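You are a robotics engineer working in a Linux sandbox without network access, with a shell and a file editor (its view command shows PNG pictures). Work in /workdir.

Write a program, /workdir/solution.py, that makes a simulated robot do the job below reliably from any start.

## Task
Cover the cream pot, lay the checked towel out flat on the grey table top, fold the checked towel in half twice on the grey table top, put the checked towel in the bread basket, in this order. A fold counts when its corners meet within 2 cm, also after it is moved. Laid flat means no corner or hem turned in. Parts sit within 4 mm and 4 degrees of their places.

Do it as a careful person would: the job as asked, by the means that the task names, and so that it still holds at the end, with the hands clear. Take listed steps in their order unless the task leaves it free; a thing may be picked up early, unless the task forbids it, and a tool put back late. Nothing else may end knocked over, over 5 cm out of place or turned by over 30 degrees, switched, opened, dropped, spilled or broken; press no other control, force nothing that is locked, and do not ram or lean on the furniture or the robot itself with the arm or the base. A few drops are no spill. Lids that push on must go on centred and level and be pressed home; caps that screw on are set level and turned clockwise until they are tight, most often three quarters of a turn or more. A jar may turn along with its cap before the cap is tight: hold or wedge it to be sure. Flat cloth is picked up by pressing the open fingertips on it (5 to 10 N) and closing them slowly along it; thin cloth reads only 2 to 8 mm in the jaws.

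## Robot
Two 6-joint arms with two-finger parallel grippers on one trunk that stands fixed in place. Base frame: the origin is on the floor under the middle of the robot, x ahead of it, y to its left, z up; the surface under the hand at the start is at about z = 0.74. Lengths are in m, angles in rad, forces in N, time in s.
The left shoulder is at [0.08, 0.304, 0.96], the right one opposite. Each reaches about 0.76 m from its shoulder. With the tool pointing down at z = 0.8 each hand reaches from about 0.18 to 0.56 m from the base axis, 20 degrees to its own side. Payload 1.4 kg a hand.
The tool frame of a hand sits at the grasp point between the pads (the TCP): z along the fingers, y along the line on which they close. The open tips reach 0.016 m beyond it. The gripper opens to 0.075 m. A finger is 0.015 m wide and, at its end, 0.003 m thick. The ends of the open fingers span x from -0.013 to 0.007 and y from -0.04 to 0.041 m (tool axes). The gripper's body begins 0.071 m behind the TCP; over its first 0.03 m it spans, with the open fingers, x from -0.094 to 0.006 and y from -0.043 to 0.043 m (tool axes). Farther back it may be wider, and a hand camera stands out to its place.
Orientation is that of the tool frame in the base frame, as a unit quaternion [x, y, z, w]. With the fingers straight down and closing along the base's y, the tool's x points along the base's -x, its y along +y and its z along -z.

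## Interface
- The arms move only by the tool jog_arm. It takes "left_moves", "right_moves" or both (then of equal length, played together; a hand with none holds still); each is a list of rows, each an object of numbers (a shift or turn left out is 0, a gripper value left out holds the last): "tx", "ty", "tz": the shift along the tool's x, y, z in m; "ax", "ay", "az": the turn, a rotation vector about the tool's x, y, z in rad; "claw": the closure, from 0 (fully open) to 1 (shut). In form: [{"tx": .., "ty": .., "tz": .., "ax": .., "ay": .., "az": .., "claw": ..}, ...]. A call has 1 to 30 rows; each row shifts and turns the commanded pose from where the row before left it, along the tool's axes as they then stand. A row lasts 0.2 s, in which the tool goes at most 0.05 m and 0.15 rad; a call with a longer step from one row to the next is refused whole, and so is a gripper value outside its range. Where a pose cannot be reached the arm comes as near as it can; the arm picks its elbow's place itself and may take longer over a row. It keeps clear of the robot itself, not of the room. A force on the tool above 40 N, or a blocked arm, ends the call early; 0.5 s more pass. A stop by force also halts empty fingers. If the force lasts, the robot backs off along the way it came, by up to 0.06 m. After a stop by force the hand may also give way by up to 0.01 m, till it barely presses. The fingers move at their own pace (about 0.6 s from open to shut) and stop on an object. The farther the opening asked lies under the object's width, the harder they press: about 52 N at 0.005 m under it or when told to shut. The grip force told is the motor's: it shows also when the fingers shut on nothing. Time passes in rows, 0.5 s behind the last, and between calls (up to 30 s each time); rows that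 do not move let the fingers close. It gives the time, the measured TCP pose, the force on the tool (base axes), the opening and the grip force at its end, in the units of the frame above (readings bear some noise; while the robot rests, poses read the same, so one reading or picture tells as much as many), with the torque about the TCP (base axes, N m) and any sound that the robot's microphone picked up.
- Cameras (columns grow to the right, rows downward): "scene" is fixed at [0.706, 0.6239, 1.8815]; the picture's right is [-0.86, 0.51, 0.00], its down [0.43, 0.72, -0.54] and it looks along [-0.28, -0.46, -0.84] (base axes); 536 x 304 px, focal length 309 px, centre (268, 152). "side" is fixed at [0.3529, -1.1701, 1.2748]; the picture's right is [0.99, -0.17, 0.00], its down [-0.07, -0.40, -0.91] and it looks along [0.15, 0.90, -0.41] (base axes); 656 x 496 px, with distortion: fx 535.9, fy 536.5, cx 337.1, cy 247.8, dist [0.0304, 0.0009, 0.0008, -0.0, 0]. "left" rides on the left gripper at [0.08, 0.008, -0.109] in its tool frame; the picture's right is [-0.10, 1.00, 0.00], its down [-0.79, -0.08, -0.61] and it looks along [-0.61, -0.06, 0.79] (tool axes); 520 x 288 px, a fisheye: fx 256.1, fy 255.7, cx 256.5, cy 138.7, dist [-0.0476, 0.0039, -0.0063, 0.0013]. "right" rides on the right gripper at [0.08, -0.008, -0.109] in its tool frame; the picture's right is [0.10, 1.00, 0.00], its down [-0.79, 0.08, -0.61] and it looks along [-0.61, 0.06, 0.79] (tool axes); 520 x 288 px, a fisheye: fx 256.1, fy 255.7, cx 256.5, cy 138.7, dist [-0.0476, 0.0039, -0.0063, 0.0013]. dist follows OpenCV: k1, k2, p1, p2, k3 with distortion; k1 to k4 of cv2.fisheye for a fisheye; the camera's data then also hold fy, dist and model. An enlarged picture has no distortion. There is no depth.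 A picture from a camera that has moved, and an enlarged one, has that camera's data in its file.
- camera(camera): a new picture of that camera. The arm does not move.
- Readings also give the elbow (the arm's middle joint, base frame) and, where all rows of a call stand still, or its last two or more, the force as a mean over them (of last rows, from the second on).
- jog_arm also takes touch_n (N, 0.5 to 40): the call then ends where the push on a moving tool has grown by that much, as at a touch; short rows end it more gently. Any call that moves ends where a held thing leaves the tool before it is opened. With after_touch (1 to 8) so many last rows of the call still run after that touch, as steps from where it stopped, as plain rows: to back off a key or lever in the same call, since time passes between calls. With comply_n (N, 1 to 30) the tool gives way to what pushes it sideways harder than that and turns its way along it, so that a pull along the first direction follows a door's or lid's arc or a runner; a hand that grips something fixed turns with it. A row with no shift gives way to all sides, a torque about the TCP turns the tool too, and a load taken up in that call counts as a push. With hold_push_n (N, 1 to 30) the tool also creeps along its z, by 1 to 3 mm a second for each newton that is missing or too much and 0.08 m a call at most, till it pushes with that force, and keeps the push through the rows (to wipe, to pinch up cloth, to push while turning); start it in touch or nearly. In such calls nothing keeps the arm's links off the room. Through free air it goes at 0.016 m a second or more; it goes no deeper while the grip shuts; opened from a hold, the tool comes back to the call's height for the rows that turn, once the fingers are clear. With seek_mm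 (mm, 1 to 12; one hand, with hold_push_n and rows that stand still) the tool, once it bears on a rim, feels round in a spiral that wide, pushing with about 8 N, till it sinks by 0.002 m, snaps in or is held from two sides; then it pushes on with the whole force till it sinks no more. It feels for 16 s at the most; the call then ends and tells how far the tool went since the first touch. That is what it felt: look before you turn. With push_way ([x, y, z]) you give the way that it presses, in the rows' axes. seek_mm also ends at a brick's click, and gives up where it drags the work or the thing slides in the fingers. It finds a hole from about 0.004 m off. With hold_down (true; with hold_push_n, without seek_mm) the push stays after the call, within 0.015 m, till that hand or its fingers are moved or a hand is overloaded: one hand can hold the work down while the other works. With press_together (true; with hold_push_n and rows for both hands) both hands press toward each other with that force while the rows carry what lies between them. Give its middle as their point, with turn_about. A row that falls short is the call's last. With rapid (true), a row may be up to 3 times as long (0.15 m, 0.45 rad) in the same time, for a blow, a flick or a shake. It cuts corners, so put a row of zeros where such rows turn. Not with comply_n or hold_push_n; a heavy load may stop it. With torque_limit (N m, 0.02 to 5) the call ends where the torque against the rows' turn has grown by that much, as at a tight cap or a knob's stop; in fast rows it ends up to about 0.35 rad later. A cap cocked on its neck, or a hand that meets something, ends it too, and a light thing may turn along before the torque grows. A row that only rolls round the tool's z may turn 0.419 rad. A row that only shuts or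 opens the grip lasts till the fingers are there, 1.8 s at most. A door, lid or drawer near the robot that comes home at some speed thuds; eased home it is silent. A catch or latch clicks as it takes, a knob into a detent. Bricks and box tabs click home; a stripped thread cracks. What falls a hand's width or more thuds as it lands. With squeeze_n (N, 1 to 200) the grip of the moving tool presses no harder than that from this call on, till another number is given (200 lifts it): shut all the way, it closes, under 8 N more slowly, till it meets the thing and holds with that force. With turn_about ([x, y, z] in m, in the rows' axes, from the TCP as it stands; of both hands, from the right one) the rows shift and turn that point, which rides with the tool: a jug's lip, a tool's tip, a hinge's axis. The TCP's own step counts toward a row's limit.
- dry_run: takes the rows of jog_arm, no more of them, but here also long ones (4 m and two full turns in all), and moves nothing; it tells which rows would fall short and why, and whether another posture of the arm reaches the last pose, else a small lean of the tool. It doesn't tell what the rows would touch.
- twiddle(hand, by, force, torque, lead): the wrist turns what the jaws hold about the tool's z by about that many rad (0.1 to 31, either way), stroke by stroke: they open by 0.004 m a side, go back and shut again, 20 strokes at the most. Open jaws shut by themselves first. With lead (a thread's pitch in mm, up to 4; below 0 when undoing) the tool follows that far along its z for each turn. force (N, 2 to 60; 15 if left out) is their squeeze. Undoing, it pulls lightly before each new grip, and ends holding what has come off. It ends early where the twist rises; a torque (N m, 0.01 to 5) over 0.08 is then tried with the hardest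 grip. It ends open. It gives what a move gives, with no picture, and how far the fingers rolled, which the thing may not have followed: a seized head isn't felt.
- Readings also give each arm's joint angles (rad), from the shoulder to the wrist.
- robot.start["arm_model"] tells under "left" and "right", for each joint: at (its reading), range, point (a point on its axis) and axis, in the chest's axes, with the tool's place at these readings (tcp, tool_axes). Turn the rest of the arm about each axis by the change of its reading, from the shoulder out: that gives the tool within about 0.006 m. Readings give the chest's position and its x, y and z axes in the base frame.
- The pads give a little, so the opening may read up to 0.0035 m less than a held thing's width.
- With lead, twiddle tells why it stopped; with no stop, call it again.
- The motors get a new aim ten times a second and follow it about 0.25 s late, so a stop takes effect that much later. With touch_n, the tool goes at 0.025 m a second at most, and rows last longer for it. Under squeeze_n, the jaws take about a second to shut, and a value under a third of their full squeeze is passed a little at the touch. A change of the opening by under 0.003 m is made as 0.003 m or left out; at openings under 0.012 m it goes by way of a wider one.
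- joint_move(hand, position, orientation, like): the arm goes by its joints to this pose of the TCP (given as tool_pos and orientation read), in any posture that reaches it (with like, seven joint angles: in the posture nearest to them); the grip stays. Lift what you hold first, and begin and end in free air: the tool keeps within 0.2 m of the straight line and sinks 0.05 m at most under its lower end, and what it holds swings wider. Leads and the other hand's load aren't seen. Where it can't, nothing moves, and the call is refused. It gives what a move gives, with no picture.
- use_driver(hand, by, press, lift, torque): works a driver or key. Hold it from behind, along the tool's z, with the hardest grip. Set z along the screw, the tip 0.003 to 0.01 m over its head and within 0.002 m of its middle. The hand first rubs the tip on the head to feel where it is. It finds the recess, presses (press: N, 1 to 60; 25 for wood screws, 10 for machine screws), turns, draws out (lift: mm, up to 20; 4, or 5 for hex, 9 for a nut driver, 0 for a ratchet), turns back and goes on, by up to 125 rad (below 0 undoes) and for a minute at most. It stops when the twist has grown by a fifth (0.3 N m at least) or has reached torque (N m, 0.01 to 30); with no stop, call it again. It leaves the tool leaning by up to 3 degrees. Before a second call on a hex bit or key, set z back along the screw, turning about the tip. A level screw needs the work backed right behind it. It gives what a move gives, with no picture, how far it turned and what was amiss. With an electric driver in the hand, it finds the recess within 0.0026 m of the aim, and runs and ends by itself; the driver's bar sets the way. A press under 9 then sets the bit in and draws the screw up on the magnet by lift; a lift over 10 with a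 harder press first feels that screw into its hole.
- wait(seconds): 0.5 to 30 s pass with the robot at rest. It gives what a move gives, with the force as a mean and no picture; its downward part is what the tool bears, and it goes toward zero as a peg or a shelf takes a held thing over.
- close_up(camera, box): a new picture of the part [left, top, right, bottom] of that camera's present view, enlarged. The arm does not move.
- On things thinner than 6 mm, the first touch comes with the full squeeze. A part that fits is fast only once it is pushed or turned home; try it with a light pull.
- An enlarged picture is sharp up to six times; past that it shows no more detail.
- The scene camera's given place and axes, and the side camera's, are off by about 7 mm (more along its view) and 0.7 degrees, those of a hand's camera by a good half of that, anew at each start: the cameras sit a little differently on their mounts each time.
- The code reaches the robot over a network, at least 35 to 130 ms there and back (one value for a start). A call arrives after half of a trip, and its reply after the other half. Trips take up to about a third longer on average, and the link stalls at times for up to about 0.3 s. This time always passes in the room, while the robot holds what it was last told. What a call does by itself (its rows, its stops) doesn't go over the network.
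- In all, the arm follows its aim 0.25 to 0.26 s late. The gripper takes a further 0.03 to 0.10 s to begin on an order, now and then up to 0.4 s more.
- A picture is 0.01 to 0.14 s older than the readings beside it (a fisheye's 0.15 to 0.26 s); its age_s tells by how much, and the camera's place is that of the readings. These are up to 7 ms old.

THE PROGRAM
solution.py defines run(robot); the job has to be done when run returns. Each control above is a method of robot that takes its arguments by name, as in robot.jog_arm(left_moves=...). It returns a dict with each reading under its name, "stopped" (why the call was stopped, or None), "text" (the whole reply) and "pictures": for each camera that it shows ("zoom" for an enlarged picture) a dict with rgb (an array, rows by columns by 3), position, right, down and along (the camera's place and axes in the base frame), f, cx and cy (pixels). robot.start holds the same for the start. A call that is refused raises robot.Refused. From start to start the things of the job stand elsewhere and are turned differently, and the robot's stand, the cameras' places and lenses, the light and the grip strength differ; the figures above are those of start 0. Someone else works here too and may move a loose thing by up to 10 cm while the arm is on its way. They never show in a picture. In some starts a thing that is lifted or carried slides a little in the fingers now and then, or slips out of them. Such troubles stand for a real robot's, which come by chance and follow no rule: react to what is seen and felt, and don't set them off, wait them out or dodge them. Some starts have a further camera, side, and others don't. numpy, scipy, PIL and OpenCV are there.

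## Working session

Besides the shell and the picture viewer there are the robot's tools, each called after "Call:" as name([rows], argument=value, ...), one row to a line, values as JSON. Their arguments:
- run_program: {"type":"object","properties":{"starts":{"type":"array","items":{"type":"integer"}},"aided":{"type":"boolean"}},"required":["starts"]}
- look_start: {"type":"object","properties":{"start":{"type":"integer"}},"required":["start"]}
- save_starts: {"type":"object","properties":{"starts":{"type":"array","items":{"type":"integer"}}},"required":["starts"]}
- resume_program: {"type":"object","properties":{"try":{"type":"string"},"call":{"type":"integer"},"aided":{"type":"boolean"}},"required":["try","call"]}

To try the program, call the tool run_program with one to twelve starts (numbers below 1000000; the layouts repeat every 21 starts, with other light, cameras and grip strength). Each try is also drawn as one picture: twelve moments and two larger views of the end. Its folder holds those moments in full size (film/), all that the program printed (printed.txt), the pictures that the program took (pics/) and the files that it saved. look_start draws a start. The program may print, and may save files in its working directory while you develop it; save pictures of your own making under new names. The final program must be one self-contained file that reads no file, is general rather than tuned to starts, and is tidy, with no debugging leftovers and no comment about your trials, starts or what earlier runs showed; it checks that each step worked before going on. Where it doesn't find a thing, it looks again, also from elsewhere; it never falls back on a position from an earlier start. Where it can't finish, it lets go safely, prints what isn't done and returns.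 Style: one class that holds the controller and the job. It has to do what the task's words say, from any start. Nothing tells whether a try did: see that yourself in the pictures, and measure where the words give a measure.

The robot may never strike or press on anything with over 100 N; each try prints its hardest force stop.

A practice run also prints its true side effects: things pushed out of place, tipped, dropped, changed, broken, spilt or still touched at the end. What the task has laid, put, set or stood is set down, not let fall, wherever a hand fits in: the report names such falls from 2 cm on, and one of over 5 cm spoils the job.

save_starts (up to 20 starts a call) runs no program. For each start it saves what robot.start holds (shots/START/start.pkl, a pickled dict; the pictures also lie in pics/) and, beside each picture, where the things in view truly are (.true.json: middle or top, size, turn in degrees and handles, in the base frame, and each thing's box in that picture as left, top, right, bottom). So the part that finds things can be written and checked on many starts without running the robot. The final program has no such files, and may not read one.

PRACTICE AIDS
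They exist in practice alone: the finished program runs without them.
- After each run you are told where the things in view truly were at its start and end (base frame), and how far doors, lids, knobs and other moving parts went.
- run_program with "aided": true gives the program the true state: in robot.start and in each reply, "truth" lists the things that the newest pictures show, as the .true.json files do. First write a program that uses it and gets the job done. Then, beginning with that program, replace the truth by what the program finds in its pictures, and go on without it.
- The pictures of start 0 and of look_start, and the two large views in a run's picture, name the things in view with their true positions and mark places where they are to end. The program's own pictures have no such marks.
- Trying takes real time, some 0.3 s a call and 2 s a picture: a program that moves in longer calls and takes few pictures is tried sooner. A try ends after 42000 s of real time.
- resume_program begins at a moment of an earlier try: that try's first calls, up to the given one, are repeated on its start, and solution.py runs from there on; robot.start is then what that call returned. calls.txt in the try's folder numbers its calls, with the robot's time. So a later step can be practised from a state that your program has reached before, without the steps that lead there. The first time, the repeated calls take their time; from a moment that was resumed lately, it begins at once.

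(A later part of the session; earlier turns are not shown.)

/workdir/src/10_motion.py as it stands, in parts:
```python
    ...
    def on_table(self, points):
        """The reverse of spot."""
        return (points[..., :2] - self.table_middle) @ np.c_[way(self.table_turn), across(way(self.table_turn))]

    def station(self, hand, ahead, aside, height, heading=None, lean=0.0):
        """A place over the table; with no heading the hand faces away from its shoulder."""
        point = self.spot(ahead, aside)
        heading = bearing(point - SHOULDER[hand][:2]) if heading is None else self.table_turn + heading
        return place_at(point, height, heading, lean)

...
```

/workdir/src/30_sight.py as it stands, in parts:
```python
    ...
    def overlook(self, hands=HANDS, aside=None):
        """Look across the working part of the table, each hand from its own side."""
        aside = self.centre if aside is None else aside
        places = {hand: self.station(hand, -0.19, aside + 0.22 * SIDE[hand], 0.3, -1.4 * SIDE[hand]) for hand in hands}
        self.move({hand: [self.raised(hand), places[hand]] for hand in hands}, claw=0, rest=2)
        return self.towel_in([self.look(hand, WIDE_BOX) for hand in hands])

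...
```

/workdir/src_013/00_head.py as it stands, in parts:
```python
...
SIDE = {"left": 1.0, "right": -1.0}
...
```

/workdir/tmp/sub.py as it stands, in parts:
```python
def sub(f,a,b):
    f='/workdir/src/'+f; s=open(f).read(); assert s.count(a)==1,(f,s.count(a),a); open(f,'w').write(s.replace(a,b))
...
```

```bash
cd /workdir; cat src/40_towel.py src/50_fold.py
```

```text
    # ------------------------------------------------------------------ handling cloth

    def grasp_place(self, hand, point, along, leeway=1.2):
        """The place on the table whose jaws close most nearly across a direction, with little lean; None if out of reach."""
        outward = bearing(point - SHOULDER[hand][:2])
        choices = []
        for offset, flip, lean in itertools.product(np.arange(-12, 13) * 0.1, (0, np.pi), np.arange(-12, 19) * 0.05):
            roll = wrap(bearing(along) + flip + offset - outward)
            cost = 2 * abs(offset) + 0.7 * abs(lean) + 0.1 * abs(roll) + max(abs(roll) - 1.6, 0)
            if abs(offset) <= leeway and abs(roll) < JOINT_HIGH[5] + 0.3:
                choices.append((cost, outward + roll, lean))
        for _, heading, lean in sorted(choices):
            if all(self.orientation(hand, place_at(point, height, heading, lean), 0) is not None for height in (-0.035, 0.04)):
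                return place_at(point, 0, heading, lean)
        return None

    def pinch(self, places, width=FULL_OPENING, draw=(0, 0), press=7, rise=0.05):
        """Press the open fingertips on the table at their places, shut them and lift. Tells whether they caught cloth.

        While the jaws shut, the hand may be drawn along their line, so that one finger stays and the other sweeps.
        """
        if any(place is None for place in places.values()):
            raise RuntimeError("the towel lies out of reach")
        closure = 1 - width / FULL_OPENING
        self.move({hand: [self.raised(hand), shifted(place, rise=0.11), shifted(place, rise=0.02)] for hand, place in places.items()}, claw=closure)
        self.settle(places, 0.0025, 2)
        # The soft arm slides outward as it presses, so it aims a little toward its shoulder.
        self.lower({hand: np.r_[0.005 * unit(SHOULDER[hand][:2] - place[:2]), -0.023 - press / 1000] for hand, place in places.items()})
        shares = np.r_[0, 0, np.linspace(0.2, 1, 5), 1] if np.any(draw) else np.array([0, 0, 1, 1])
        paths = {hand: [(self.aimed[hand][0] + share * np.r_[draw, 0], self.aimed[hand][1]) for share in shares[1:]] for hand in places}
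        claws = closure + (1 - closure) * (shares[:-1] if np.any(draw) else np.array([0, 0, 1]))
        down = np.mean([-UP @ self.aimed[hand][1] for hand in places], 0)
        self.follow(paths, claws, hold_push_n=press, push_way=unit(down).tolist())
        for hand in places:
            self.place[hand][:2] += draw
        try:
            self.move({hand: [shifted(place, draw, rise)] for hand, place in places.items()}, pace=0.02)
        except RuntimeError:
            return False
        self.note("pinched", {hand: round(self.opening(hand), 4) for hand in places})
        return all(map(self.holds, places))

    def holds(self, hand):
        return 0.0011 < self.opening(hand) < 0.025

    def check_hold(self, hands):
        if not all(map(self.holds, hands)):
            raise RuntimeError("the towel has slipped from the jaws")

    def take_corner(self, hand, corner):
        """Look at a corner from close by and pinch it."""
        for inset in (INSET, 0.024, 0.03):
            place = self.grasp_place(hand, corner.tip + inset * corner.inward, corner.inward)
            if place is None:
                break
            self.move({hand: [self.raised(hand), shifted(place, rise=0.13)]}, claw=0, rest=2)
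            found = [seen for seen in self.towel_in([self.look(hand, WIDE_BOX)]).corners if norm(seen.tip - corner.tip) < 0.05]
            corner = min(found, key=lambda seen: norm(seen.tip - corner.tip), default=corner)
            self.note("corner", hand, corner.tip, round(corner.likeness, 2))
            if self.pinch({hand: self.grasp_place(hand, corner.tip + inset * corner.inward, corner.inward)}, 2 * inset + 0.01):
                self.backward[hand], self.likeness[hand] = corner.inward @ way(self.place[hand][3]) < 0, corner.likeness
                return
        raise RuntimeError("the jaws do not catch the corner")

    def take_hem(self, hem):
        """Pinch both corners of a hem, the first giving slack for the second."""
        first = max(HANDS, key=lambda hand: norm(hem.corners[hand].tip - SHOULDER[hand][:2]))
        second = OTHER[first]
        self.take_corner(first, hem.corners[first])
        self.move({first: [shifted(self.place[first], 0.025 * unit(hem.corners[second].tip - hem.corners[first].tip), -0.02)]})
        self.take_corner(second, hem.corners[second])
        self.check_hold(HANDS)

    def let_go(self, hands, gap=0.045):
        """Open the jaws and draw the fingers back off the cloth."""
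        self.settle(hands, 0.004, 1)
        self.note("setting", *hands)
        self.grip(hands, gap)
        backs = {hand: -0.045 * self.orientation(hand, self.place[hand])[:, 2] for hand in hands}
        self.move({hand: [shifted(self.place[hand], back[:2], back[2] + rise) for rise in (0, 0.06)] for hand, back in backs.items()}, pace=0.025)

    def recover(self):
        """After a setback: set down on the table what the hands hold, and take them clear."""
        holding = [hand for hand in HANDS if self.holds(hand)]
        for hand in HANDS:
            if hand not in holding:
                self.park(hand)
        for hand in holding:
            ahead, aside = np.clip(self.on_table(self.place[hand]), [-0.2, self.centre - 0.2], [-0.14, self.centre + 0.2])
            self.move({hand: [self.raised(hand), self.station(hand, ahead, aside, 0.03)]})
            self.let_go([hand], 0.06)
            self.park(hand)

    # ------------------------------------------------------------------ laying the towel out flat

    def span_places(self, ahead, centre, height, apart, trailing=0.0):
        """Places of both hands with the towel between them; its corners point inward, or by an angle toward the robot."""
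        places = {}
        for hand in HANDS:
            place = self.station(hand, ahead, centre + apart / 2 * SIDE[hand], height)
            heading = self.table_turn + SIDE[hand] * (np.pi * self.backward[hand] - np.pi / 2 - trailing)
            place[3] += np.clip(heading - place[3], -1.6, 1.6)
            places[hand] = place
        return places

    def stretch(self):
        """Hang the towel between the hands and draw them apart till it is taut. Returns how far apart they are."""
        def distance():
            return norm(self.fingertips("left") - self.fingertips("right"))

        def carry(places, **options):
            self.move({hand: [place] for hand, place in places.items()}, **options)

        centre = min(self.centre, self.on_table(np.array([0.4, 0.1]))[1])
        apart = max(distance() - 0.02, 0.26)
        ends = self.span_places(-0.13, centre, 0.38, apart)
        middle = (self.place["left"][:2] + self.place["right"][:2] + ends["left"][:2] + ends["right"][:2]) / 4
        line = unit(unit(self.place["left"][:2] - self.place["right"][:2]) + across(way(self.table_turn)))
        self.move({hand: [place_at(middle + apart / 2 * SIDE[hand] * line, 0.24, (self.place[hand][3] + ends[hand][3]) / 2), ends[hand]]
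                   for hand in HANDS}, pace=0.04)
        for attempt in range(5):
            before = distance()
            try:
                carry(self.span_places(-0.13, centre, 0.38, 0.6), pace=0.012, touch_n=9)
                break
            except RuntimeError:
                self.check_hold(HANDS)
            pull = (np.array(self.state["right_force"]) - self.state["left_force"])[:2] @ across(way(self.table_turn))
            self.note("stretched", round(distance(), 3), round(pull, 1))
            if pull > 4.5 or attempt and distance() < before + 0.008:
                break
        return distance()

    def lay(self, centre, apart, trailing, course):
        """Carry the towel, hanging between both hands, through (ahead, height) pairs."""
        steps = [self.span_places(ahead, centre, height, apart, trailing * min(index, 2) / 2) for index, (ahead, height) in enumerate(course)]
        self.move({hand: [steps[0][hand]] for hand in HANDS}, pace=0.035, rest=3)
        self.check_hold(HANDS)
        self.note("hanging")
        self.move({hand: [step[hand] for step in steps[1:]] for hand in HANDS}, pace=0.028, rest=1)
        self.check_hold(HANDS)

    def draw_out(self, towel, hand):
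        """Pinch the heap, draw it out along the table, and take its tail with the other hand."""
        other = OTHER[hand]
        self.park(other)
        middle = towel.points.mean(0)
        depth = ndimage.distance_transform_edt(towel.mask)[towel.mask] * CELL
        points = towel.points[depth > min(0.04, 0.8 * depth.max())]
        for aside in (0.1, -0.1, 0):
            point = points[norm(points - middle - [0, aside * SIDE[hand]]).argmin()]
            if self.pinch({hand: self.grasp_place(hand, point, point - SHOULDER[hand][:2])}):
                break
        self.check_hold([hand])
        self.backward[hand], self.likeness[hand] = False, -1
        tail = np.clip(self.on_table(np.array([0.4, -0.16 * SIDE[hand]]))[1], self.basket_edge + 0.06, 0.54)
        head = np.clip(tail + 0.5 * SIDE[hand], self.basket_edge + 0.06, 0.55)
        self.move({hand: [shifted(self.place[hand], rise=0.3), self.station(hand, -0.16, tail, 0.5)]}, rest=2)
        self.move({hand: [self.station(hand, -0.17, head - 0.08 * SIDE[hand], 0.14), self.station(hand, -0.17, head, 0.1)]}, pace=0.04)
        self.check_hold([hand])
        towel = self.overlook([other], tail + 0.17 * SIDE[hand])
        self.note("shot", "tail")
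        tip = towel.points[(self.on_table(towel.points)[:, 1] * SIDE[other]).argmax()]
        inward = unit(towel.points[norm(towel.points - tip) < 0.04].mean(0) - tip)
        self.take_corner(other, SimpleNamespace(tip=tip, inward=inward, likeness=0))

    def walk(self, anchor, apart):
        """Trail the towel toward the robot, let go with one hand and take with it a corner next to the one still held."""
        free = anchor if self.likeness[anchor] < 0.4 else OTHER[anchor]
        centre = self.on_table(np.array([0.4, 0.0]))[1] + SIDE[anchor] * (0.07 - apart / 2)
        centre = np.clip(centre, self.basket_edge + 0.05 + apart / 2, 0.565 - apart / 2)
        length = np.interp(apart, [0.32, 0.42, 0.52], [0.45, 0.35, 0.29])
        start = 0.04 if centre + apart / 2 < 0.22 or self.table_middle[0] < 0.5 else -0.02
        start, end = min(start, self.on_table(np.array([0.57, 0]))[0]), max(-0.3, self.on_table(np.array([0.24, 0]))[0])
        self.lay(centre, apart - 0.015, -0.4, [(start, length + 0.03), (start - 0.1, length - 0.04), (end, max(length - 0.26, 0.05)), (end + 0.01, 0.045)])
        self.let_go([free])
        towel = self.overlook([free], centre + SIDE[free] * (apart / 2 - 0.3))
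        self.note("shot", "walk", free)
        held, choices = self.fingertips(OTHER[free])[:2], []
        for corner in towel.corners:
            span, angle = norm(held - corner.tip), bearing(held - corner.tip) - bearing(corner.inward)
            if span > 0.15 and self.on_table(corner.tip)[0] > end + 0.07:
                choices.append((corner.likeness - 0.4 * np.cos(4 * angle) + 1.5 * min(span, 0.45), corner))
        self.note("choices", [(round(score, 2), corner.tip, round(corner.likeness, 2)) for score, corner in choices])
        for _, corner in sorted(choices, key=lambda choice: -choice[0]):
            if self.grasp_place(free, corner.tip + INSET * corner.inward, corner.inward, 0.8) is not None:
                if norm(held - corner.tip) < 0.3:
                    self.move({OTHER[free]: [shifted(self.place[OTHER[free]], [0.01, -0.1 * SIDE[free]], 0.03)]})
                return self.take_corner(free, corner)
        raise RuntimeError("no corner of the towel shows")

    def open_up(self, towel):
        """From a heap to both corners of a long hem. Returns how far apart the hands hold them."""
        anchor = "left" if self.table_middle[1] < -0.3 else "right"
        self.draw_out(towel, OTHER[anchor])
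        for _ in range(6):
            apart = self.stretch()
            if abs(apart - TOWEL_LONG + 0.035) < 0.035 and min(self.likeness.values()) > 0.3:
                break
            self.walk(anchor, apart)
        else:
            apart = self.stretch()
        return apart

    def long_hems(self, towel):
        """Pairs of corners between which a long hem lies on top, the likeliest first."""
        hems = []
        for pair in itertools.combinations(towel.corners, 2):
            left, right = sorted(pair, key=lambda corner: -self.on_table(corner.tip)[1])
            length, along = norm(left.tip - right.tip), unit(left.tip - right.tip)
            inward = across(along) * np.sign(across(along) @ (left.inward + right.inward))
            strip = np.linspace(left.tip - 0.04 * along, right.tip + 0.04 * along, 30) + 0.025 * inward
            aligned = (on_map(towel.weave * towel.mask, strip) * np.exp(-4j * bearing(along))).real.mean()
            score = aligned - 4 * abs(length - TOWEL_LONG) + 0.15 * (left.likeness + right.likeness)
            if TOWEL_LONG - 0.11 < length < TOWEL_LONG + 0.025 and abs(along @ way(self.table_turn)) < 0.85:
                hems.append(SimpleNamespace(score=score, corners={"left": left, "right": right}, far=inward @ way(self.table_turn) < 0))
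        return sorted(hems, key=lambda hem: -hem.score)

    def spread(self, apart, away):
        """Lay the towel out from the long hem that is held, away from the robot or toward it."""
        apart -= 0.008
        if away:
            start = max(self.on_table(np.array([0.2, 0.0]))[0], -0.385)
            drop = 0.27 if start < -0.37 else 0.32
            self.lay(self.centre, apart, 0.75, [(start + 0.01, 0.36), (start, drop), (start + 0.08, drop - 0.035), (-0.08, 0.07), (-0.033, 0.03)])
        else:
            end = max(self.on_table(np.array([0.18, 0.0]))[0], -0.318)
            self.lay(self.centre, apart, -0.75, [(0.0, 0.36), (0.0, 0.325), (-0.09, 0.285), (end + 0.05, 0.07), (end, 0.03)])
        self.let_go(HANDS)

    def is_flat(self, towel):
        box, gaps = self.rectangle_of(towel)
        sides = np.sort(norm(box[1:3] - box[:2]))
        self.note("flat?", round(towel.area, 3), sides, gaps, self.on_table(box)[:, 0])
        return towel.area > 0.96 and gaps.max() < 0.02 and (abs(sides - [TOWEL_SHORT, TOWEL_LONG]) < 0.022).all()

    # ------------------------------------------------------------------ folding the towel and putting it away

    def frame_of(self, towel):
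        """The middle of the rectangle round the towel, and the steps from there to its far and its left side."""
        box = self.rectangle_of(towel)[0]
        ahead, aside = sorted((box[1:3] - box[:2]) / 2, key=lambda step: -abs(unit(step) @ way(self.table_turn)))
        return box.mean(0), ahead * np.sign(ahead @ way(self.table_turn)), aside * np.sign(aside @ across(way(self.table_turn)))

    def trail_course(self, end, heading, travel, length, floor, slant):
        """The places by which cloth that hangs by a length is trailed out, with the fingers slanting back at last."""
        tilt = -slant * unit(travel) @ np.c_[way(heading), across(way(heading))]
        slide = max(1 - 0.8 * length / norm(travel), 0.25)
        return [place_at(end - back * travel, floor + height, heading, *(share * tilt))
                for back, height, share in ((1, length + 0.04, 0), (1, length + 0.015, 0), (1 - slide, length - 0.03, 0.3), (0.12, 0.045, 0.9), (0, 0.022, 1))]

    def trail(self, courses, gap=0.035):
        """Lift the cloth clear of the table, trail it out along its course and let it go."""
        self.move({hand: [np.r_[self.place[hand][:2], course[0][2], self.place[hand][3:]]] for hand, course in courses.items()}, pace=0.03)
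        self.note("shot2", "lifted")
        self.move({hand: course[:1] for hand, course in courses.items()}, pace=0.03, rest=4)
        self.check_hold(courses)
        self.note("shot2", "hangs")
        self.move({hand: course[1:] for hand, course in courses.items()}, pace=0.02, rest=1)
        self.check_hold(courses)
        self.note("shot2", "down")
        self.let_go(courses, gap)

    def fold_lengthwise(self, towel, press, slant):
        """Pinch up the middle of both short hems and trail the two halves out, one on the other."""
        middle, ahead, aside = self.frame_of(towel)
        places = {}
        for hand in HANDS:
            hem = towel.points[(towel.points - middle) @ unit(aside) * SIDE[hand] > norm(aside) - 0.05]
            level = np.percentile((hem - middle) @ unit(ahead), [3, 97]).mean()
            edge = ((hem[abs((hem - middle) @ unit(ahead) - level) < 0.02] - middle) @ unit(aside) * SIDE[hand]).max()
            places[hand] = self.grasp_place(hand, middle + level * unit(ahead) + (edge - 0.015) * SIDE[hand] * unit(aside), aside, 0.15)
        if not self.pinch(places, press=press, rise=0.025):
            raise RuntimeError("the jaws do not catch the short hems")
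        self.note("shot2", "ridge")
        apart = norm(self.fingertips("left") - self.fingertips("right"))
        end = max(-0.26, self.on_table(np.array([0.29, 0.0]))[0])
        centre = np.clip(self.on_table(np.array([0.4, 0.0]))[1], self.basket_edge + 0.29, 0.33)
        self.trail({hand: self.trail_course(self.spot(end, centre + apart / 2 * SIDE[hand]), self.table_turn + np.pi / 2 * np.sign(self.place[hand][3] - self.table_turn),
                                            (end + 0.03) * way(self.table_turn), TOWEL_SHORT / 2 - RIDGE, 0, slant) for hand in HANDS})
        return centre

    def fold_across(self, towel, depths, press, slant):
        """Pinch up the middle of the strip and trail both its ends out to the left. Returns where the creases cross."""
        middle, ahead, aside = self.frame_of(towel)
        crease = middle + unit(ahead) * ((towel.points[abs((towel.points - middle) @ unit(aside)) < 0.03] - middle) @ unit(ahead)).min()
        hand = "right" if middle[1] < 0.01 else "left"
        self.park(OTHER[hand])
        for depth in depths:
            if not self.pinch({hand: self.grasp_place(hand, crease + depth * unit(ahead), ahead, 0.15)}, press=press, rise=0.03):
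                raise RuntimeError("the jaws do not catch the strip")
            self.note("shot2", "ridge")
            if depth != depths[-1]:
                self.grip([hand], 0.05)
        length = np.hypot(TOWEL_LONG / 2, TOWEL_SHORT - 4 * depth if depth > 0.04 else TOWEL_SHORT / 2) - RIDGE
        length = min(length, 0.25)
        aside = max(self.basket_edge + 0.09, self.on_table(np.array([0.4, -0.08 if hand == "left" else -0.15]))[1])
        end = self.spot(max(-0.18, self.on_table(np.array([0.33, 0.0]))[0]), aside)
        self.trail({hand: self.trail_course(end, self.table_turn, -0.32 * across(way(self.table_turn)), length, 0.002, slant)})
        return end - 0.04 * way(self.table_turn)

    def put_in_basket(self, towel, closed, kind, slant):
        """Carry the folded towel to the basket and trail it out along its floor."""
        middle, *steps = self.frame_of(towel)
        short, long = (step * np.sign(step @ (closed - middle)) for step in sorted(steps, key=norm))
        edge = middle + kind[0] * long + kind[1] * short
        inward = -unit(kind[0] * unit(long) + kind[1] * unit(short))
        strip = towel.points[abs((towel.points - edge) @ across(inward)) < 0.012]
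        edge = edge + inward * ((strip - edge) @ inward).min()
        self.park("left")
        if all(kind):
            caught = self.pinch({"right": self.grasp_place("right", edge + 0.028 * inward, inward)}, 0.07)
        else:
            caught = self.pinch({"right": self.grasp_place("right", edge + 0.03 * inward, across(inward), 0.35)}, draw=0.0375 * inward)
        if not caught:
            raise RuntimeError("the jaws do not catch the folded towel")
        held, heading = self.place["right"][:2] - middle, self.place["right"][3]
        length = norm(edge - middle) + norm(held)
        courses = []
        for spin in wrap(self.basket[2] + np.array([0, np.pi]) - bearing(long)):
            offset = (turn(spin * UP) @ np.r_[held, 0])[:2]
            if abs(heading + spin - bearing(self.basket[:2] - SHOULDER["right"][:2])) < 2.3:
                courses.append(self.trail_course(self.basket[:2] + offset + 0.012 * unit(offset), heading + spin, (length + 0.04) * unit(offset), length, 0.008, slant))
        course = min(courses, key=lambda course: max(self.tilt_needed("right", place) for place in course))
        course[0][2] += 0.04
        self.trail({"right": course})
        self.park("right")
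```

```bash
cd /workdir; cat src/devtail.py tmp/base.py tmp/e4.py; echo ------; cat tmp/k2.py; echo -----; cat dev.py; cat tmp/sub.py
```

```text
# ======== development harness
import pickle, sys, time, traceback
np.set_printoptions(precision=3, suppress=True, linewidth=200)
class Logged:
    def __init__(s, robot):
        s._r = robot; s.start = robot.start; s.Refused = robot.Refused; s.log = [('start', {}, robot.start)]; s.th = {}; s.t0 = time.time(); s.t = 0
        s.note(robot.start)
    def note(s, r):
        for t in r.get('truth', []): s.th[t['name']] = t
        s.t = r.get('time_s', s.t)
    def __getattr__(s, n):
        def f(**k):
            r = getattr(s._r, n)(**k); s.log.append((n, k, r)); s.note(r)
            odd = [q + ': ' + str(v)[:150] for q, v in r.items() if 'reach' in q or q == 'stopped' and v or 'sound' in q or 'heard' in q]
            if odd: s.say('!!', *odd)
            return r
        return f
    def say(s, *a): print('[%d %.0fs %.0fr]' % (len(s.log) - 1, s.t, time.time() - s.t0), *a, flush=True)
    def towel(s, tag=''):
        t = s.th.get('checked towel')
        if t: s.say(tag, 'towel', np.array(t['own_corners']).tolist(), t['lies_open'], t['top_z']); return np.array(t['own_corners'])
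def dev_zoom(J, cam, P, rad):
    if cam not in J.robot.start.get('pictures', {}): v = J.look(cam)
    else: v = J.view_of(cam, J.robot.start['pictures'][cam])
    H, W = v['rgb'].shape[:2]; u = project(v, P); d = rad * v['f'] / norm(np.array(P) - v['position']); u = np.clip(u, 5, [W - 5, H - 5])
    return J.look(cam, [int(max(0, u[0] - d)), int(max(0, u[1] - d)), int(min(W, u[0] + d)), int(min(H, u[1] + d))])
def run(robot):
    out = sys.stdout; sys.stdout = open('out.txt', 'w'); R = Logged(robot)
    try: experiment(R)
    except Exception: traceback.print_exc(file=sys.stdout); print(traceback.format_exc()[-80:], file=out)
    finally: R.say('end'); sys.stdout.close(); sys.stdout = out; pickle.dump(R.log, open('log.pkl', 'wb'))
def aided_lid(J):
    R=J.robot; th=R.th; h='left'
    def at(p,dz,lean=None):
        hd=bearing(np.array(p[:2])-SHOULDER[h][:2]); P=np.r_[p[:2],p[2]+dz,hd,0]
        if lean is None:
            a=J.orientation(h,P+[0,0,0.03,0,0]); lean=np.arccos(-a[2,2])
        P[4]=lean; return P
    lid=np.array(th['sour cream lid']['centre']); pot=np.array(th['sour cream pot']['centre'])
    lean=max(at(lid,0)[4],at(pot,0.07)[4],0.25)
    def zoom(P):
        v=J.look(h); u=project(v,P); d=70*0.2/norm(P-v['position']); u=np.clip(u,d,[520-d,288-d]); return J.look(h,[int(u[0]-d),int(u[1]-d),int(u[0]+d),int(u[1]+d)])
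    for p in (pot,lid):
        for back,side,up in ((0.07,0.07,0.14),(0.07,-0.07,0.14),(0.07,0,0.09)):
            P=at(p,up,lean*0.6); P[:2]-=back*way(P[3])+side*across(way(P[3])); J.move({h:[P]},rest=2,claw=0); zoom(p)
    lid=np.array(th['sour cream lid']['centre'])
    P=at(lid,0.012,lean); z=J.orientation(h,P)[:,2]; P[:3]+=z*0.007
    J.move({h:[P-np.r_[z*0.035,0,0]]},claw=0.3); J.settle([h]); zoom(lid); J.move({h:[P]},pace=0.015); J.settle([h],0.0015)
    J.grip([h],0,squeeze_n=25); R.say('lid grip',J.opening(h),J.fingertips(h)-P[:3])
    J.lift([h],0.10,pace=0.03,rest=2); J.look(h,[170,90,340,230]); R.say(th['sour cream lid'],J.fingertips(h))
    off=J.fingertips(h)-np.array(th['sour cream lid']['centre']); hd0=J.place[h][3]; pot=np.array(th['sour cream pot']['centre'])
    Q=at(np.r_[pot[:2],0.803+0.012],0.03,lean); Q[:3]+=turn(UP*(Q[3]-hd0))@off
    J.move({h:[Q]},pace=0.03); J.settle([h],0.001); J.look(h,[150,40,360,230]); R.say(th['sour cream lid'],pot)
    J.lower(h,-0.018*UP); J.settle([h],0.001); J.look(h,[150,40,360,230]); R.say(th['sour cream lid'],J.state['left_force'])
    J.lower(h,-0.018*UP); J.look(h,[150,40,360,230]); R.say(th['sour cream lid'],J.state['left_force'])
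    J.grip([h],0.05,squeeze_n=200); J.move({h:[J.place[h]-np.r_[z*0.04,0,0],at(pot,0.14,lean*0.6)-np.r_[0.07*way(Q[3]),0,0,0]]},rest=2,claw=0); zoom(pot); R.say('lid end',th['sour cream lid'],pot)
def setup(R,survey=True,lid=True):
    J=TowelJob(R); th=R.th
    def note(*a):
        R.say(*a)
        if a[0] in('hanging','laid','TROUBLE','length','shot'):
            dev_zoom(J,'scene',at_height(J.spot(-0.17,J.centre),0.8),0.4); R.towel()
    J.note=note
    if survey: J.survey()
    T=th['grey table top']; J.table_middle=np.array(T['top'][:2]); J.table_turn=np.radians(T['yaw']+90)
    if lid:
        J.park('right')
        try: aided_lid(J)
        except RuntimeError as e: R.say('LID',e); J.grip(['left'],0.07,squeeze_n=200); J.park('left')
    J.pot=np.array(th['sour cream pot']['centre'])
    B=th['basket']; a=np.radians(B['yaw']+90)-J.table_turn; J.basket_edge=J.on_table(np.array(B['top']))[1]+abs(np.sin(a))*0.15+np.cos(a)*0.1175
    J.basket=np.r_[B['top'][:2],np.radians(B['yaw']+90)]; J.centre=np.clip(-T['top'][1],0.26,0.345)
    return J
def gaps(R,tag,pairs):
    C=R.towel(); R.say('GAP',tag,[(C[a]-C[b])*1000 for a,b in pairs])
LAYOUTS={0: [0.564, 0.436, 0.345, -0.363], 1: [0.595, 0.196, 0.45, -0.518], 2: [0.734, 0.29, 0.483, -0.496], 3: [0.275, 0.726, 0.716, 0.027], 4: [0.647, 0.035, 0.401, -0.687], 5: [0.607, 0.198, 0.441, -0.519], 6: [0.656, 0.304, 0.441, -0.395], 7: [0.681, 0.192, 0.45, -0.525], 8: [0.641, 0.042, 0.395, -0.688], 9: [0.695, 0.303, 0.41, -0.423], 10: [0.6, 0.283, 0.445, -0.453], 11: [0.622, 0.21, 0.439, -0.56], 12: [0.605, 0.341, 0.373, -0.436], 13: [0.579, 0.261, 0.391, -0.447], 14: [0.693, 0.396, 0.41, -0.324], 15: [0.497, 0.336, 0.304, -0.402], 16: [0.645, 0.432, 0.44, -0.322], 17: [0.695, 0.179, 0.441, -0.586], 18: [0.593, 0.278, 0.345, -0.514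], 19: [0.643, 0.276, 0.379, -0.512], 20: [0.655, 0.297, 0.413, -0.448]}
def layout(R):
    k=np.array(R.th['sour cream lid']['centre'][:2]+R.th['basket']['top'][:2]); return min(LAYOUTS,key=lambda s:norm(k-LAYOUTS[s]))
def mask_lid(J,R):
    old=J.hidden; lid=np.array(R.th['sour cream lid']['centre'])
    def hidden(view):
        m=old(view); ring=lid[:2]+0.042*way(np.linspace(0,6.3,16)).T; px=project(view,np.vstack([at_height(ring,0.74),at_height(ring,0.785)]))
        if abs(px).max()<2000: cv2.fillConvexPoly(m,cv2.convexHull(px.astype(np.int32)),1)
        return m
    J.hidden=hidden
def fresh(J,R):
    if not any(t['name']=='checked towel' for t in R.log[-1][2].get('truth',[])): J.look('scene')
    return np.array(R.th['checked towel']['own_corners'])
GRIPS=[("D",.021),("D",.014),("E",.028),("E",.020)]
STYLES=[(.008,.012,.04),(.03,.045,0),(.02,.03,.04)]
ORDER=[1,5,6,7,10,11,12,13,20,0,2,4]
def experiment(R):
    s=layout(R); k=ORDER.index(s) if s in ORDER else s
    grip,style=GRIPS[k%4],STYLES[k%3]; share={1:0,5:-.5,6:-.85,7:0,10:-.85,11:-.5,12:0,13:0,20:-.85,0:-.85,2:-.5,4:0}.get(s,0); depth=(0.032,0.024)[k//6%2]; draw=(1,1,0)[(k//4)%3]; pace=(0.025,0.048)[k%2]
    R.say('layout',s,grip,style,share,depth,draw,pace)
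    tilted=R.th['sour cream lid']['tilt']!=0
    J=setup(R,lid=not tilted); c=J.on_table(np.array(R.th['checked towel']['centre']))
    if tilted: mask_lid(J,R)
    def note(*a):
        R.say(*a)
        if a[0] in('hanging','laid','TROUBLE','shot','shot2'):
            P=at_height(J.spot(-0.17,J.centre),0.8) if a[0]!='shot2' else np.mean(fresh(J,R),0)
            dev_zoom(J,'side' if a[0] in('shot2','hanging') and 'side' in R.start['pictures'] else 'scene',P,0.4 if a[0]!='shot2' else 0.25); R.towel()
        if a[0]=='setting':
            for h in a[1:]: J.look(h,[150,40,370,230]); R.say(h,J.fingertips(h))
            R.towel()
    J.note=note
    def true_tip(hand):
        C=fresh(J,R); tip=C[C[:,2].argmin()]; R.say('tip',tip,'holder',J.fingertips(OTHER[hand]),'hand',J.fingertips(hand)); return tip
    def true_corner(xy,hand):
        C=fresh(J,R); C=C[C[:,2]<0.77]; p=C[norm(C[:,:2]-xy).argmin()][:2]; R.say('base',hand,p-xy); return p
    J.true_tip,J.true_corner=true_tip,true_corner
    J.park('right'); towel=J.overlook(['left'],c[1]-0.05)
    flat=False; clean=0
    for round_ in range(6):
        if R.t>420: break
        try:
            hems=J.long_hems(towel) if towel.area>0.55 else []
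            R.say('ROUND',round_,round(towel.area,2),[(round(h.score,2),h.far,h.clean) for h in hems])
            if hems and hems[0].score>0.3:
                J.take_hem(hems[0],grip if hems[0].clean else ("D",0.021)); J.spread(hems[0].far,style); clean+=hems[0].clean
            else:
                J.open_up(towel); J.spread(False,STYLES[2])
            towel=J.overlook(); J.note('laid'); J.is_flat(towel)
            flat=R.th['checked towel']['lies_open']>=0.93
            if flat and clean: break
        except RuntimeError as e:
            J.note('TROUBLE',e)
            try: J.recover()
            except RuntimeError as e: R.say('RECOVER',e); J.grip(HANDS,0.07); [J.park(h) for h in HANDS]
            towel=J.overlook()
    R.say('FLAT' if flat else 'NOT FLAT')
    if towel.area<0.85: return
    J.fold_lengthwise(towel,grip,style); towel=J.overlook(); J.note('shot'); gaps(R,1,((0,3),(1,2)))
    J.fold_across(towel,share,depth,draw,pace,style); towel=J.overlook(); J.note('shot'); gaps(R,2,((0,3),(1,2),(0,1),(2,3)))
    J.put_in_basket(towel,share,depth,style); dev_zoom(J,'scene',at_height(J.basket,0.75),0.22); gaps(R,3,((0,3),(1,2),(0,1),(2,3)))
------
"""kinematic walk-through of the stations with a fake robot"""
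import sys,traceback; sys.path.insert(0,'.')
from dev import *
L=log('009_start6'); N=types.SimpleNamespace
for s in map(int,sys.argv[1:]) if sys.argv[1:] else (0,1,2,4,6,12,13,14,15):
    J=job(L[0][2]); th=truth(s); T=th['grey table top']; B=th['basket']; J.table_middle=np.array(T['top'][:2]); J.pot=np.r_[J.spot(.05,.305),.775]
    J.basket=np.r_[B['top'][:2],np.radians(B['yaw']+90)]; a=J.basket[2]; J.basket_edge=J.on_table(J.basket)[1]+abs(np.sin(a))*0.15+np.cos(a)*0.1175; J.centre=np.clip(-T['top'][1],0.26,0.345)
    J.follow=lambda *a,**k:None; J.settle=lambda *a,**k:None; J.holds=lambda h:True; J.note=lambda *a:None; J.look=lambda *a:None; J.fingertips=lambda h:J.place[h][:3].copy()
    C=lambda x,y,a:N(tip=J.spot(x,y),inward=S.way(a),likeness=1)
    def rectangle(x0,x1,y0,y1):
        T_=J.on_table(S.GRID); m=(T_[...,0]>x0)&(T_[...,0]<x1)&(T_[...,1]>y0)&(T_[...,1]<y1)
        return N(mask=m,points=S.GRID[m],weave=m*1j,corners=[C(x1,y1,-2.36),C(x1,y0,2.36),C(x0,y1,-.78),C(x0,y0,.78)])
    c=J.centre; flat=rectangle(-.338,-.008,c-.235,c+.235); bad=[]; A='left' if T['top'][1]<-.3 else 'right'; y0=-T['top'][1]
    def t(name,seen,f):
        J.towel_in=lambda v:seen() if callable(seen) else seen; J.place={h:S.place_at([0.3,.22*S.SIDE[h]],.28,0) for h in S.HANDS}
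        try: return f()
        except (RuntimeError,ValueError) as e:
            fr=[q.name for q in traceback.extract_tb(e.__traceback__)][2:]; bad.append(f'{name}/{"/".join(q for q in fr if q not in("move","<listcomp>","command"))}: {str(e)[4:].replace(" hand cannot reach","")}')
    heap=rectangle(-.24,-.06,.35,.53); t('look',flat,lambda:J.overlook()); t('heaplook',heap,lambda:J.overlook(['left'],.38))
    def tail():
        y=J.on_table(J.place[S.OTHER[A]])[1]; return rectangle(-.19,-.15,*sorted((y,y+S.SIDE[A]*.33)))
    t('draw',tail,lambda:(J.draw_out(heap,S.OTHER[A]),J.stretch()))
    for apart in (.3,.44,.53):
      for bw in (0,1):
        def seen():
            x,y=J.on_table(J.place[A]); r=rectangle(x,x+.24,*sorted((y,y-S.SIDE[A]*apart))); 
            if not hasattr(seen,'r'): r.corners=r.corners[1:2] if A=='right' else r.corners[:1]; seen.r=r
            return seen.r
        J.backward={h:bw for h in S.HANDS}; J.likeness={h:1 for h in S.HANDS}
        t(f'walk{apart},{bw}',seen,lambda:(J.walk(A,apart),J.stretch()))
    near=rectangle(max(-.338,.19-T['top'][0]),-.008,c-.235,c+.235)
    for far in (0,1): t(f'spread{far}',near,lambda:(J.take_hem(N(corners=dict(zip(S.HANDS,near.corners[2-2*far:])))),J.stretch(),J.spread(.445,far)))
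    for bw in (0,1): J.backward={h:bw for h in S.HANDS}; t(f'away{bw}',near,lambda:J.spread(.445,1))
    c1=t('fold1',flat,lambda:J.fold_lengthwise(flat,7,.6)) or c; x0=max(-.26,.29-T['top'][0])-.03; strip=rectangle(x0,x0+.165,c1-.235,c1+.235); t('look1',strip,lambda:J.overlook(aside=c1))
    for d in ((.015,),(.08,)): e=t(f'fold2{d}',strip,lambda:J.fold_across(strip,d,7,.6))
    if e is not None:
        x,y=J.on_table(e); pk=rectangle(x-.04,x+.125,y-.03,y+.205); t('look2',pk,lambda:J.overlook(aside=y+.1))
        for k in ((-1,-1),(1,1),(1,0),(0,-1)): t(f'basket{k}',pk,lambda:J.put_in_basket(pk,e,k,.4))
    print(s,T['top'][:2],*bad,sep='\n    ',flush=True)
-----
"""offline helpers"""
import glob,pickle,json,sys,os,types,numpy as np,cv2
from mont import mont
np.set_printoptions(precision=4,suppress=True,linewidth=200)
def source(): return ''.join(open(f).read() for f in sorted(glob.glob('/workdir/src/[0-9]*.py')))
S=types.ModuleType('S'); open('/workdir/tmp/cur.py','w').write(source()); exec(compile(source(),'/workdir/tmp/cur.py','exec'),S.__dict__)
def log(run): return pickle.load(open(f'/workdir/runs/{run}/log.pkl','rb'))
def job(start): return S.TowelJob(types.SimpleNamespace(start=start,Refused=ValueError))
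def truth(s):
    th={}
    for f in glob.glob(f'/workdir/shots/{s%21}/pics/*.true.json')+glob.glob(f'/workdir/shots/{s%21+21}/pics/*.true.json'):
        for t in json.load(open(f))['things']: th[t['name']]=t
    return th
def rect(c,size,yaw,z):
    a=np.radians(yaw); R=np.array([[np.cos(a),-np.sin(a)],[np.sin(a),np.cos(a)]])
    C=np.array([[-1,-1],[1,-1],[1,1],[-1,1],[-1,-1]])*np.array(size[:2])/2@R.T+c[:2]
    P=np.vstack([np.linspace(C[i],C[i+1],40) for i in range(4)]); return np.c_[P,np.full(len(P),z)]
def draw(v,pts=(),k=1,col=(0,0,255),r=1,im=None):
    if im is None: im=cv2.resize(v['rgb'][...,::-1],None,fx=k,fy=k,interpolation=cv2.INTER_CUBIC).copy()
    for P in pts:
        for u in S.project(v,np.reshape(P,(-1,3))):
            if abs(u).max()<1e4: cv2.circle(im,(int((u[0]+.5)*k),int((u[1]+.5)*k)),r,col,-1)
    return im
def outlines(th):
    a=np.linspace(0,6.3,40); c=th['sour cream pot']['centre']; T=th['grey table top']; B=th['basket']; Sb=th['serving board']
    return np.c_[c[0]+.037*np.cos(a),c[1]+.037*np.sin(a),a*0+.803],rect(T['top'],T['size'],T['yaw'],.74),rect(B['top'],[.235,.305],B['yaw']+90,.785),rect(Sb['centre'],Sb['size'],Sb['yaw'],.748)
def replay(run):
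    """job with calibration and all views {call: view}"""
    L=log(run); J=job(L[0][2]); V={}
    for i,(n,k,r) in enumerate(L):
        if 'left_tool_pos' in r: J.state=r
        if n in('camera','close_up'): V[i]=J.view_of(k['camera'],r['pictures'].get('zoom') or r['pictures'][k['camera']])
    f=f'/workdir/runs/{run}/cal.pkl'
    if os.path.exists(f): J.joint_error,J.base_error,J.mount=pickle.load(open(f,'rb'))
    else:
        J.calibrate([v for v in V.values() if v['camera'] in S.HANDS and v.get('model')=='fisheye'][:12]); pickle.dump((J.joint_error,J.base_error,J.mount),open(f,'wb'))
    for v in V.values():
        if v['camera'] in S.HANDS: J.locate(v)
    return J,V,L
def heat(x,lo,hi): return cv2.applyColorMap(np.clip((np.nan_to_num(x,nan=lo)-lo)/(hi-lo)*255,0,255).astype(np.uint8),cv2.COLORMAP_JET)
def show_towel(t,k=2,pts=(),box=None,dots=()):
    im=np.clip(np.exp(t.colours)*140,0,255).astype(np.uint8)[...,::-1]*t.seen[...,None]
    c=t.points.mean(0); lo,hi=(np.array([c[0]-.23,c[1]-.33]),np.array([c[0]+.23,c[1]+.33])) if box is None else map(np.array,box)
    i0=np.maximum(((lo-S.GRID[0,0])/S.CELL).astype(int),0); i1=((hi-S.GRID[0,0])/S.CELL).astype(int)
    cut=lambda a:cv2.resize(a[i0[0]:i1[0],i0[1]:i1[1]],None,fx=k,fy=k,interpolation=cv2.INTER_LINEAR)
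    im=cut(im.astype(np.uint8)).copy(); m=cut(t.mask.astype(np.uint8)*255)>127; im[m^S.ndimage.binary_erosion(m)]=(0,255,255)
    px=lambda p:tuple((((np.array(p[:2])-S.GRID[0,0])/S.CELL-i0+.5)*k).astype(int)[::-1].tolist())
    for c in t.corners: cv2.circle(im,px(c.tip),4,(0,0,255),1); cv2.line(im,px(c.tip),px(c.tip+c.inward*.025),(0,0,255),2)
    for p in pts: cv2.drawMarker(im,px(p),(0,255,0),cv2.MARKER_TILTED_CROSS,9,2)
    for p in dots: cv2.circle(im,px(p),4,(255,0,255),-1)
    return im[::-1,::-1].copy()
def scene_job(run):
    J,V,L=replay(run); th={}
    for n,k,r in L:
        for t in r.get('truth',[]): th.setdefault(t['name'],t)
    T=th['grey table top']; J.table_middle=np.array(T['top'][:2]); J.table_turn=np.radians(T['yaw']+90)
    if 'sour cream pot' in th: J.pot=np.array(th['sour cream pot']['centre'])
    B=th['basket']; J.basket=np.r_[B['top'][:2],np.radians(B['yaw']+90)]; J.centre=np.clip(-T['top'][1],0.26,0.345)
    return J,V,L
def corners_at(L,i):
    for n,k,r in L[i::-1]:
        for t in r.get('truth',[]):
            if t['name']=='checked towel': return np.array(t['own_corners'])
    return []
def towel_at(J,V,L,i,**k):
    """map from the hand views that end at or just before call i"""
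    j=max(q for q in V if q<=i and V[q]['camera'] in S.HANDS); vs=[V[j]]+([V[j-1]] if j-1 in V and V[j-1]['camera'] in S.HANDS else [])
    t=J.towel_in(vs); return t,corners_at(L,j)
def label(im,s): cv2.putText(im,s,(3,14),0,0.5,(0,255,0),1); return im
def sub(f,a,b):
    f='/workdir/src/'+f; s=open(f).read(); assert s.count(a)==1,(f,s.count(a),a); open(f,'w').write(s.replace(a,b))
def method(f,name,new):
    """replace a method (with decorators) by new text"""
    import re
    f='/workdir/src/'+f; s=open(f).read()
    m=re.search(r'(    @staticmethod\n)?    def '+name+r'\(.*?\n(?=    def |    @|    # ---|\Z)',s,re.S); assert m,name
    open(f,'w').write(s[:m.start()]+(new.strip('\n')+'\n\n' if new.strip() else '')+s[m.end():])
```

```bash
cd /workdir; nproc; free -g; ls runs | tr '\n' ' '
```

```text
2
               total        used        free      shared  buff/cache   available
Mem:               3           0           3           0           0           3
Swap:              0           0           0
003_start0 004_start0 005_start0 005_start12 005_start16 006_start0 006_start1 006_start10 006_start2 006_start4 006_start6 007_start0 007_start1 007_start12 007_start13 007_start6 007_start7 007_start8 007_start9 008_start0 009_start0 009_start1 009_start12 009_start15 009_start16 009_start2 009_start4 009_start6 010_start0 010_start1 010_start10 010_start12 010_start13 010_start15 010_start16 010_start2 010_start4 010_start6 010_start7 010_start8 011_start10 012_start6 013_start0 013_start1 013_start10 013_start11 013_start12 013_start13 013_start2 013_start20 013_start4 013_start5 013_start6 013_start7 
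```

```bash
cd /workdir; cat > tmp/ed.py <<'EOF'
import sys; sys.path.insert(0,'tmp')
from sub import *
sub('40_towel.py','[(start + 0.01, 0.36), (start, drop), (start + 0.08, drop - 0.035), (-0.08, 0.07), (-0.033, 0.03)]','[(start + 0.08, 0.36), (start + 0.035, 0.345), (start, drop), (start + 0.08, drop - 0.035), (-0.08, 0.07), (-0.033, 0.03)]')
sub('30_sight.py','places = {hand: self.station(hand, -0.19, aside + 0.22 * SIDE[hand], 0.3, -1.4 * SIDE[hand]) for hand in hands}',
'''limit = self.on_table(np.array([0.4, 0.48]))[1]
        places = {hand: self.station(hand, -0.19, min(aside + 0.22 * SIDE[hand], limit), 0.3, -1.4 * SIDE[hand]) for hand in hands}''')
EOF
python3 tmp/ed.py; OMP_NUM_THREADS=1 timeout 550 python3 tmp/k2.py
```

```text
0
    [0.485, -0.025]
1
    [0.585, -0.225]
2
    [0.635, -0.175]
4
    [0.535, -0.375]
    away0/spread/lay: right [ 0.2  -0.25  1.06]
6
    [0.585, -0.125]
12
    [0.535, -0.075]
13
    [0.535, -0.175]
    away0/spread/lay: left [0.21 0.3  1.07]
14
    [0.585, -0.025]
15
    [0.485, -0.125]
    away0/spread/lay: left [0.2  0.35 1.06]
    basket(-1, -1)/put_in_basket/trail: right [ 0.19 -0.26  1.09]
```

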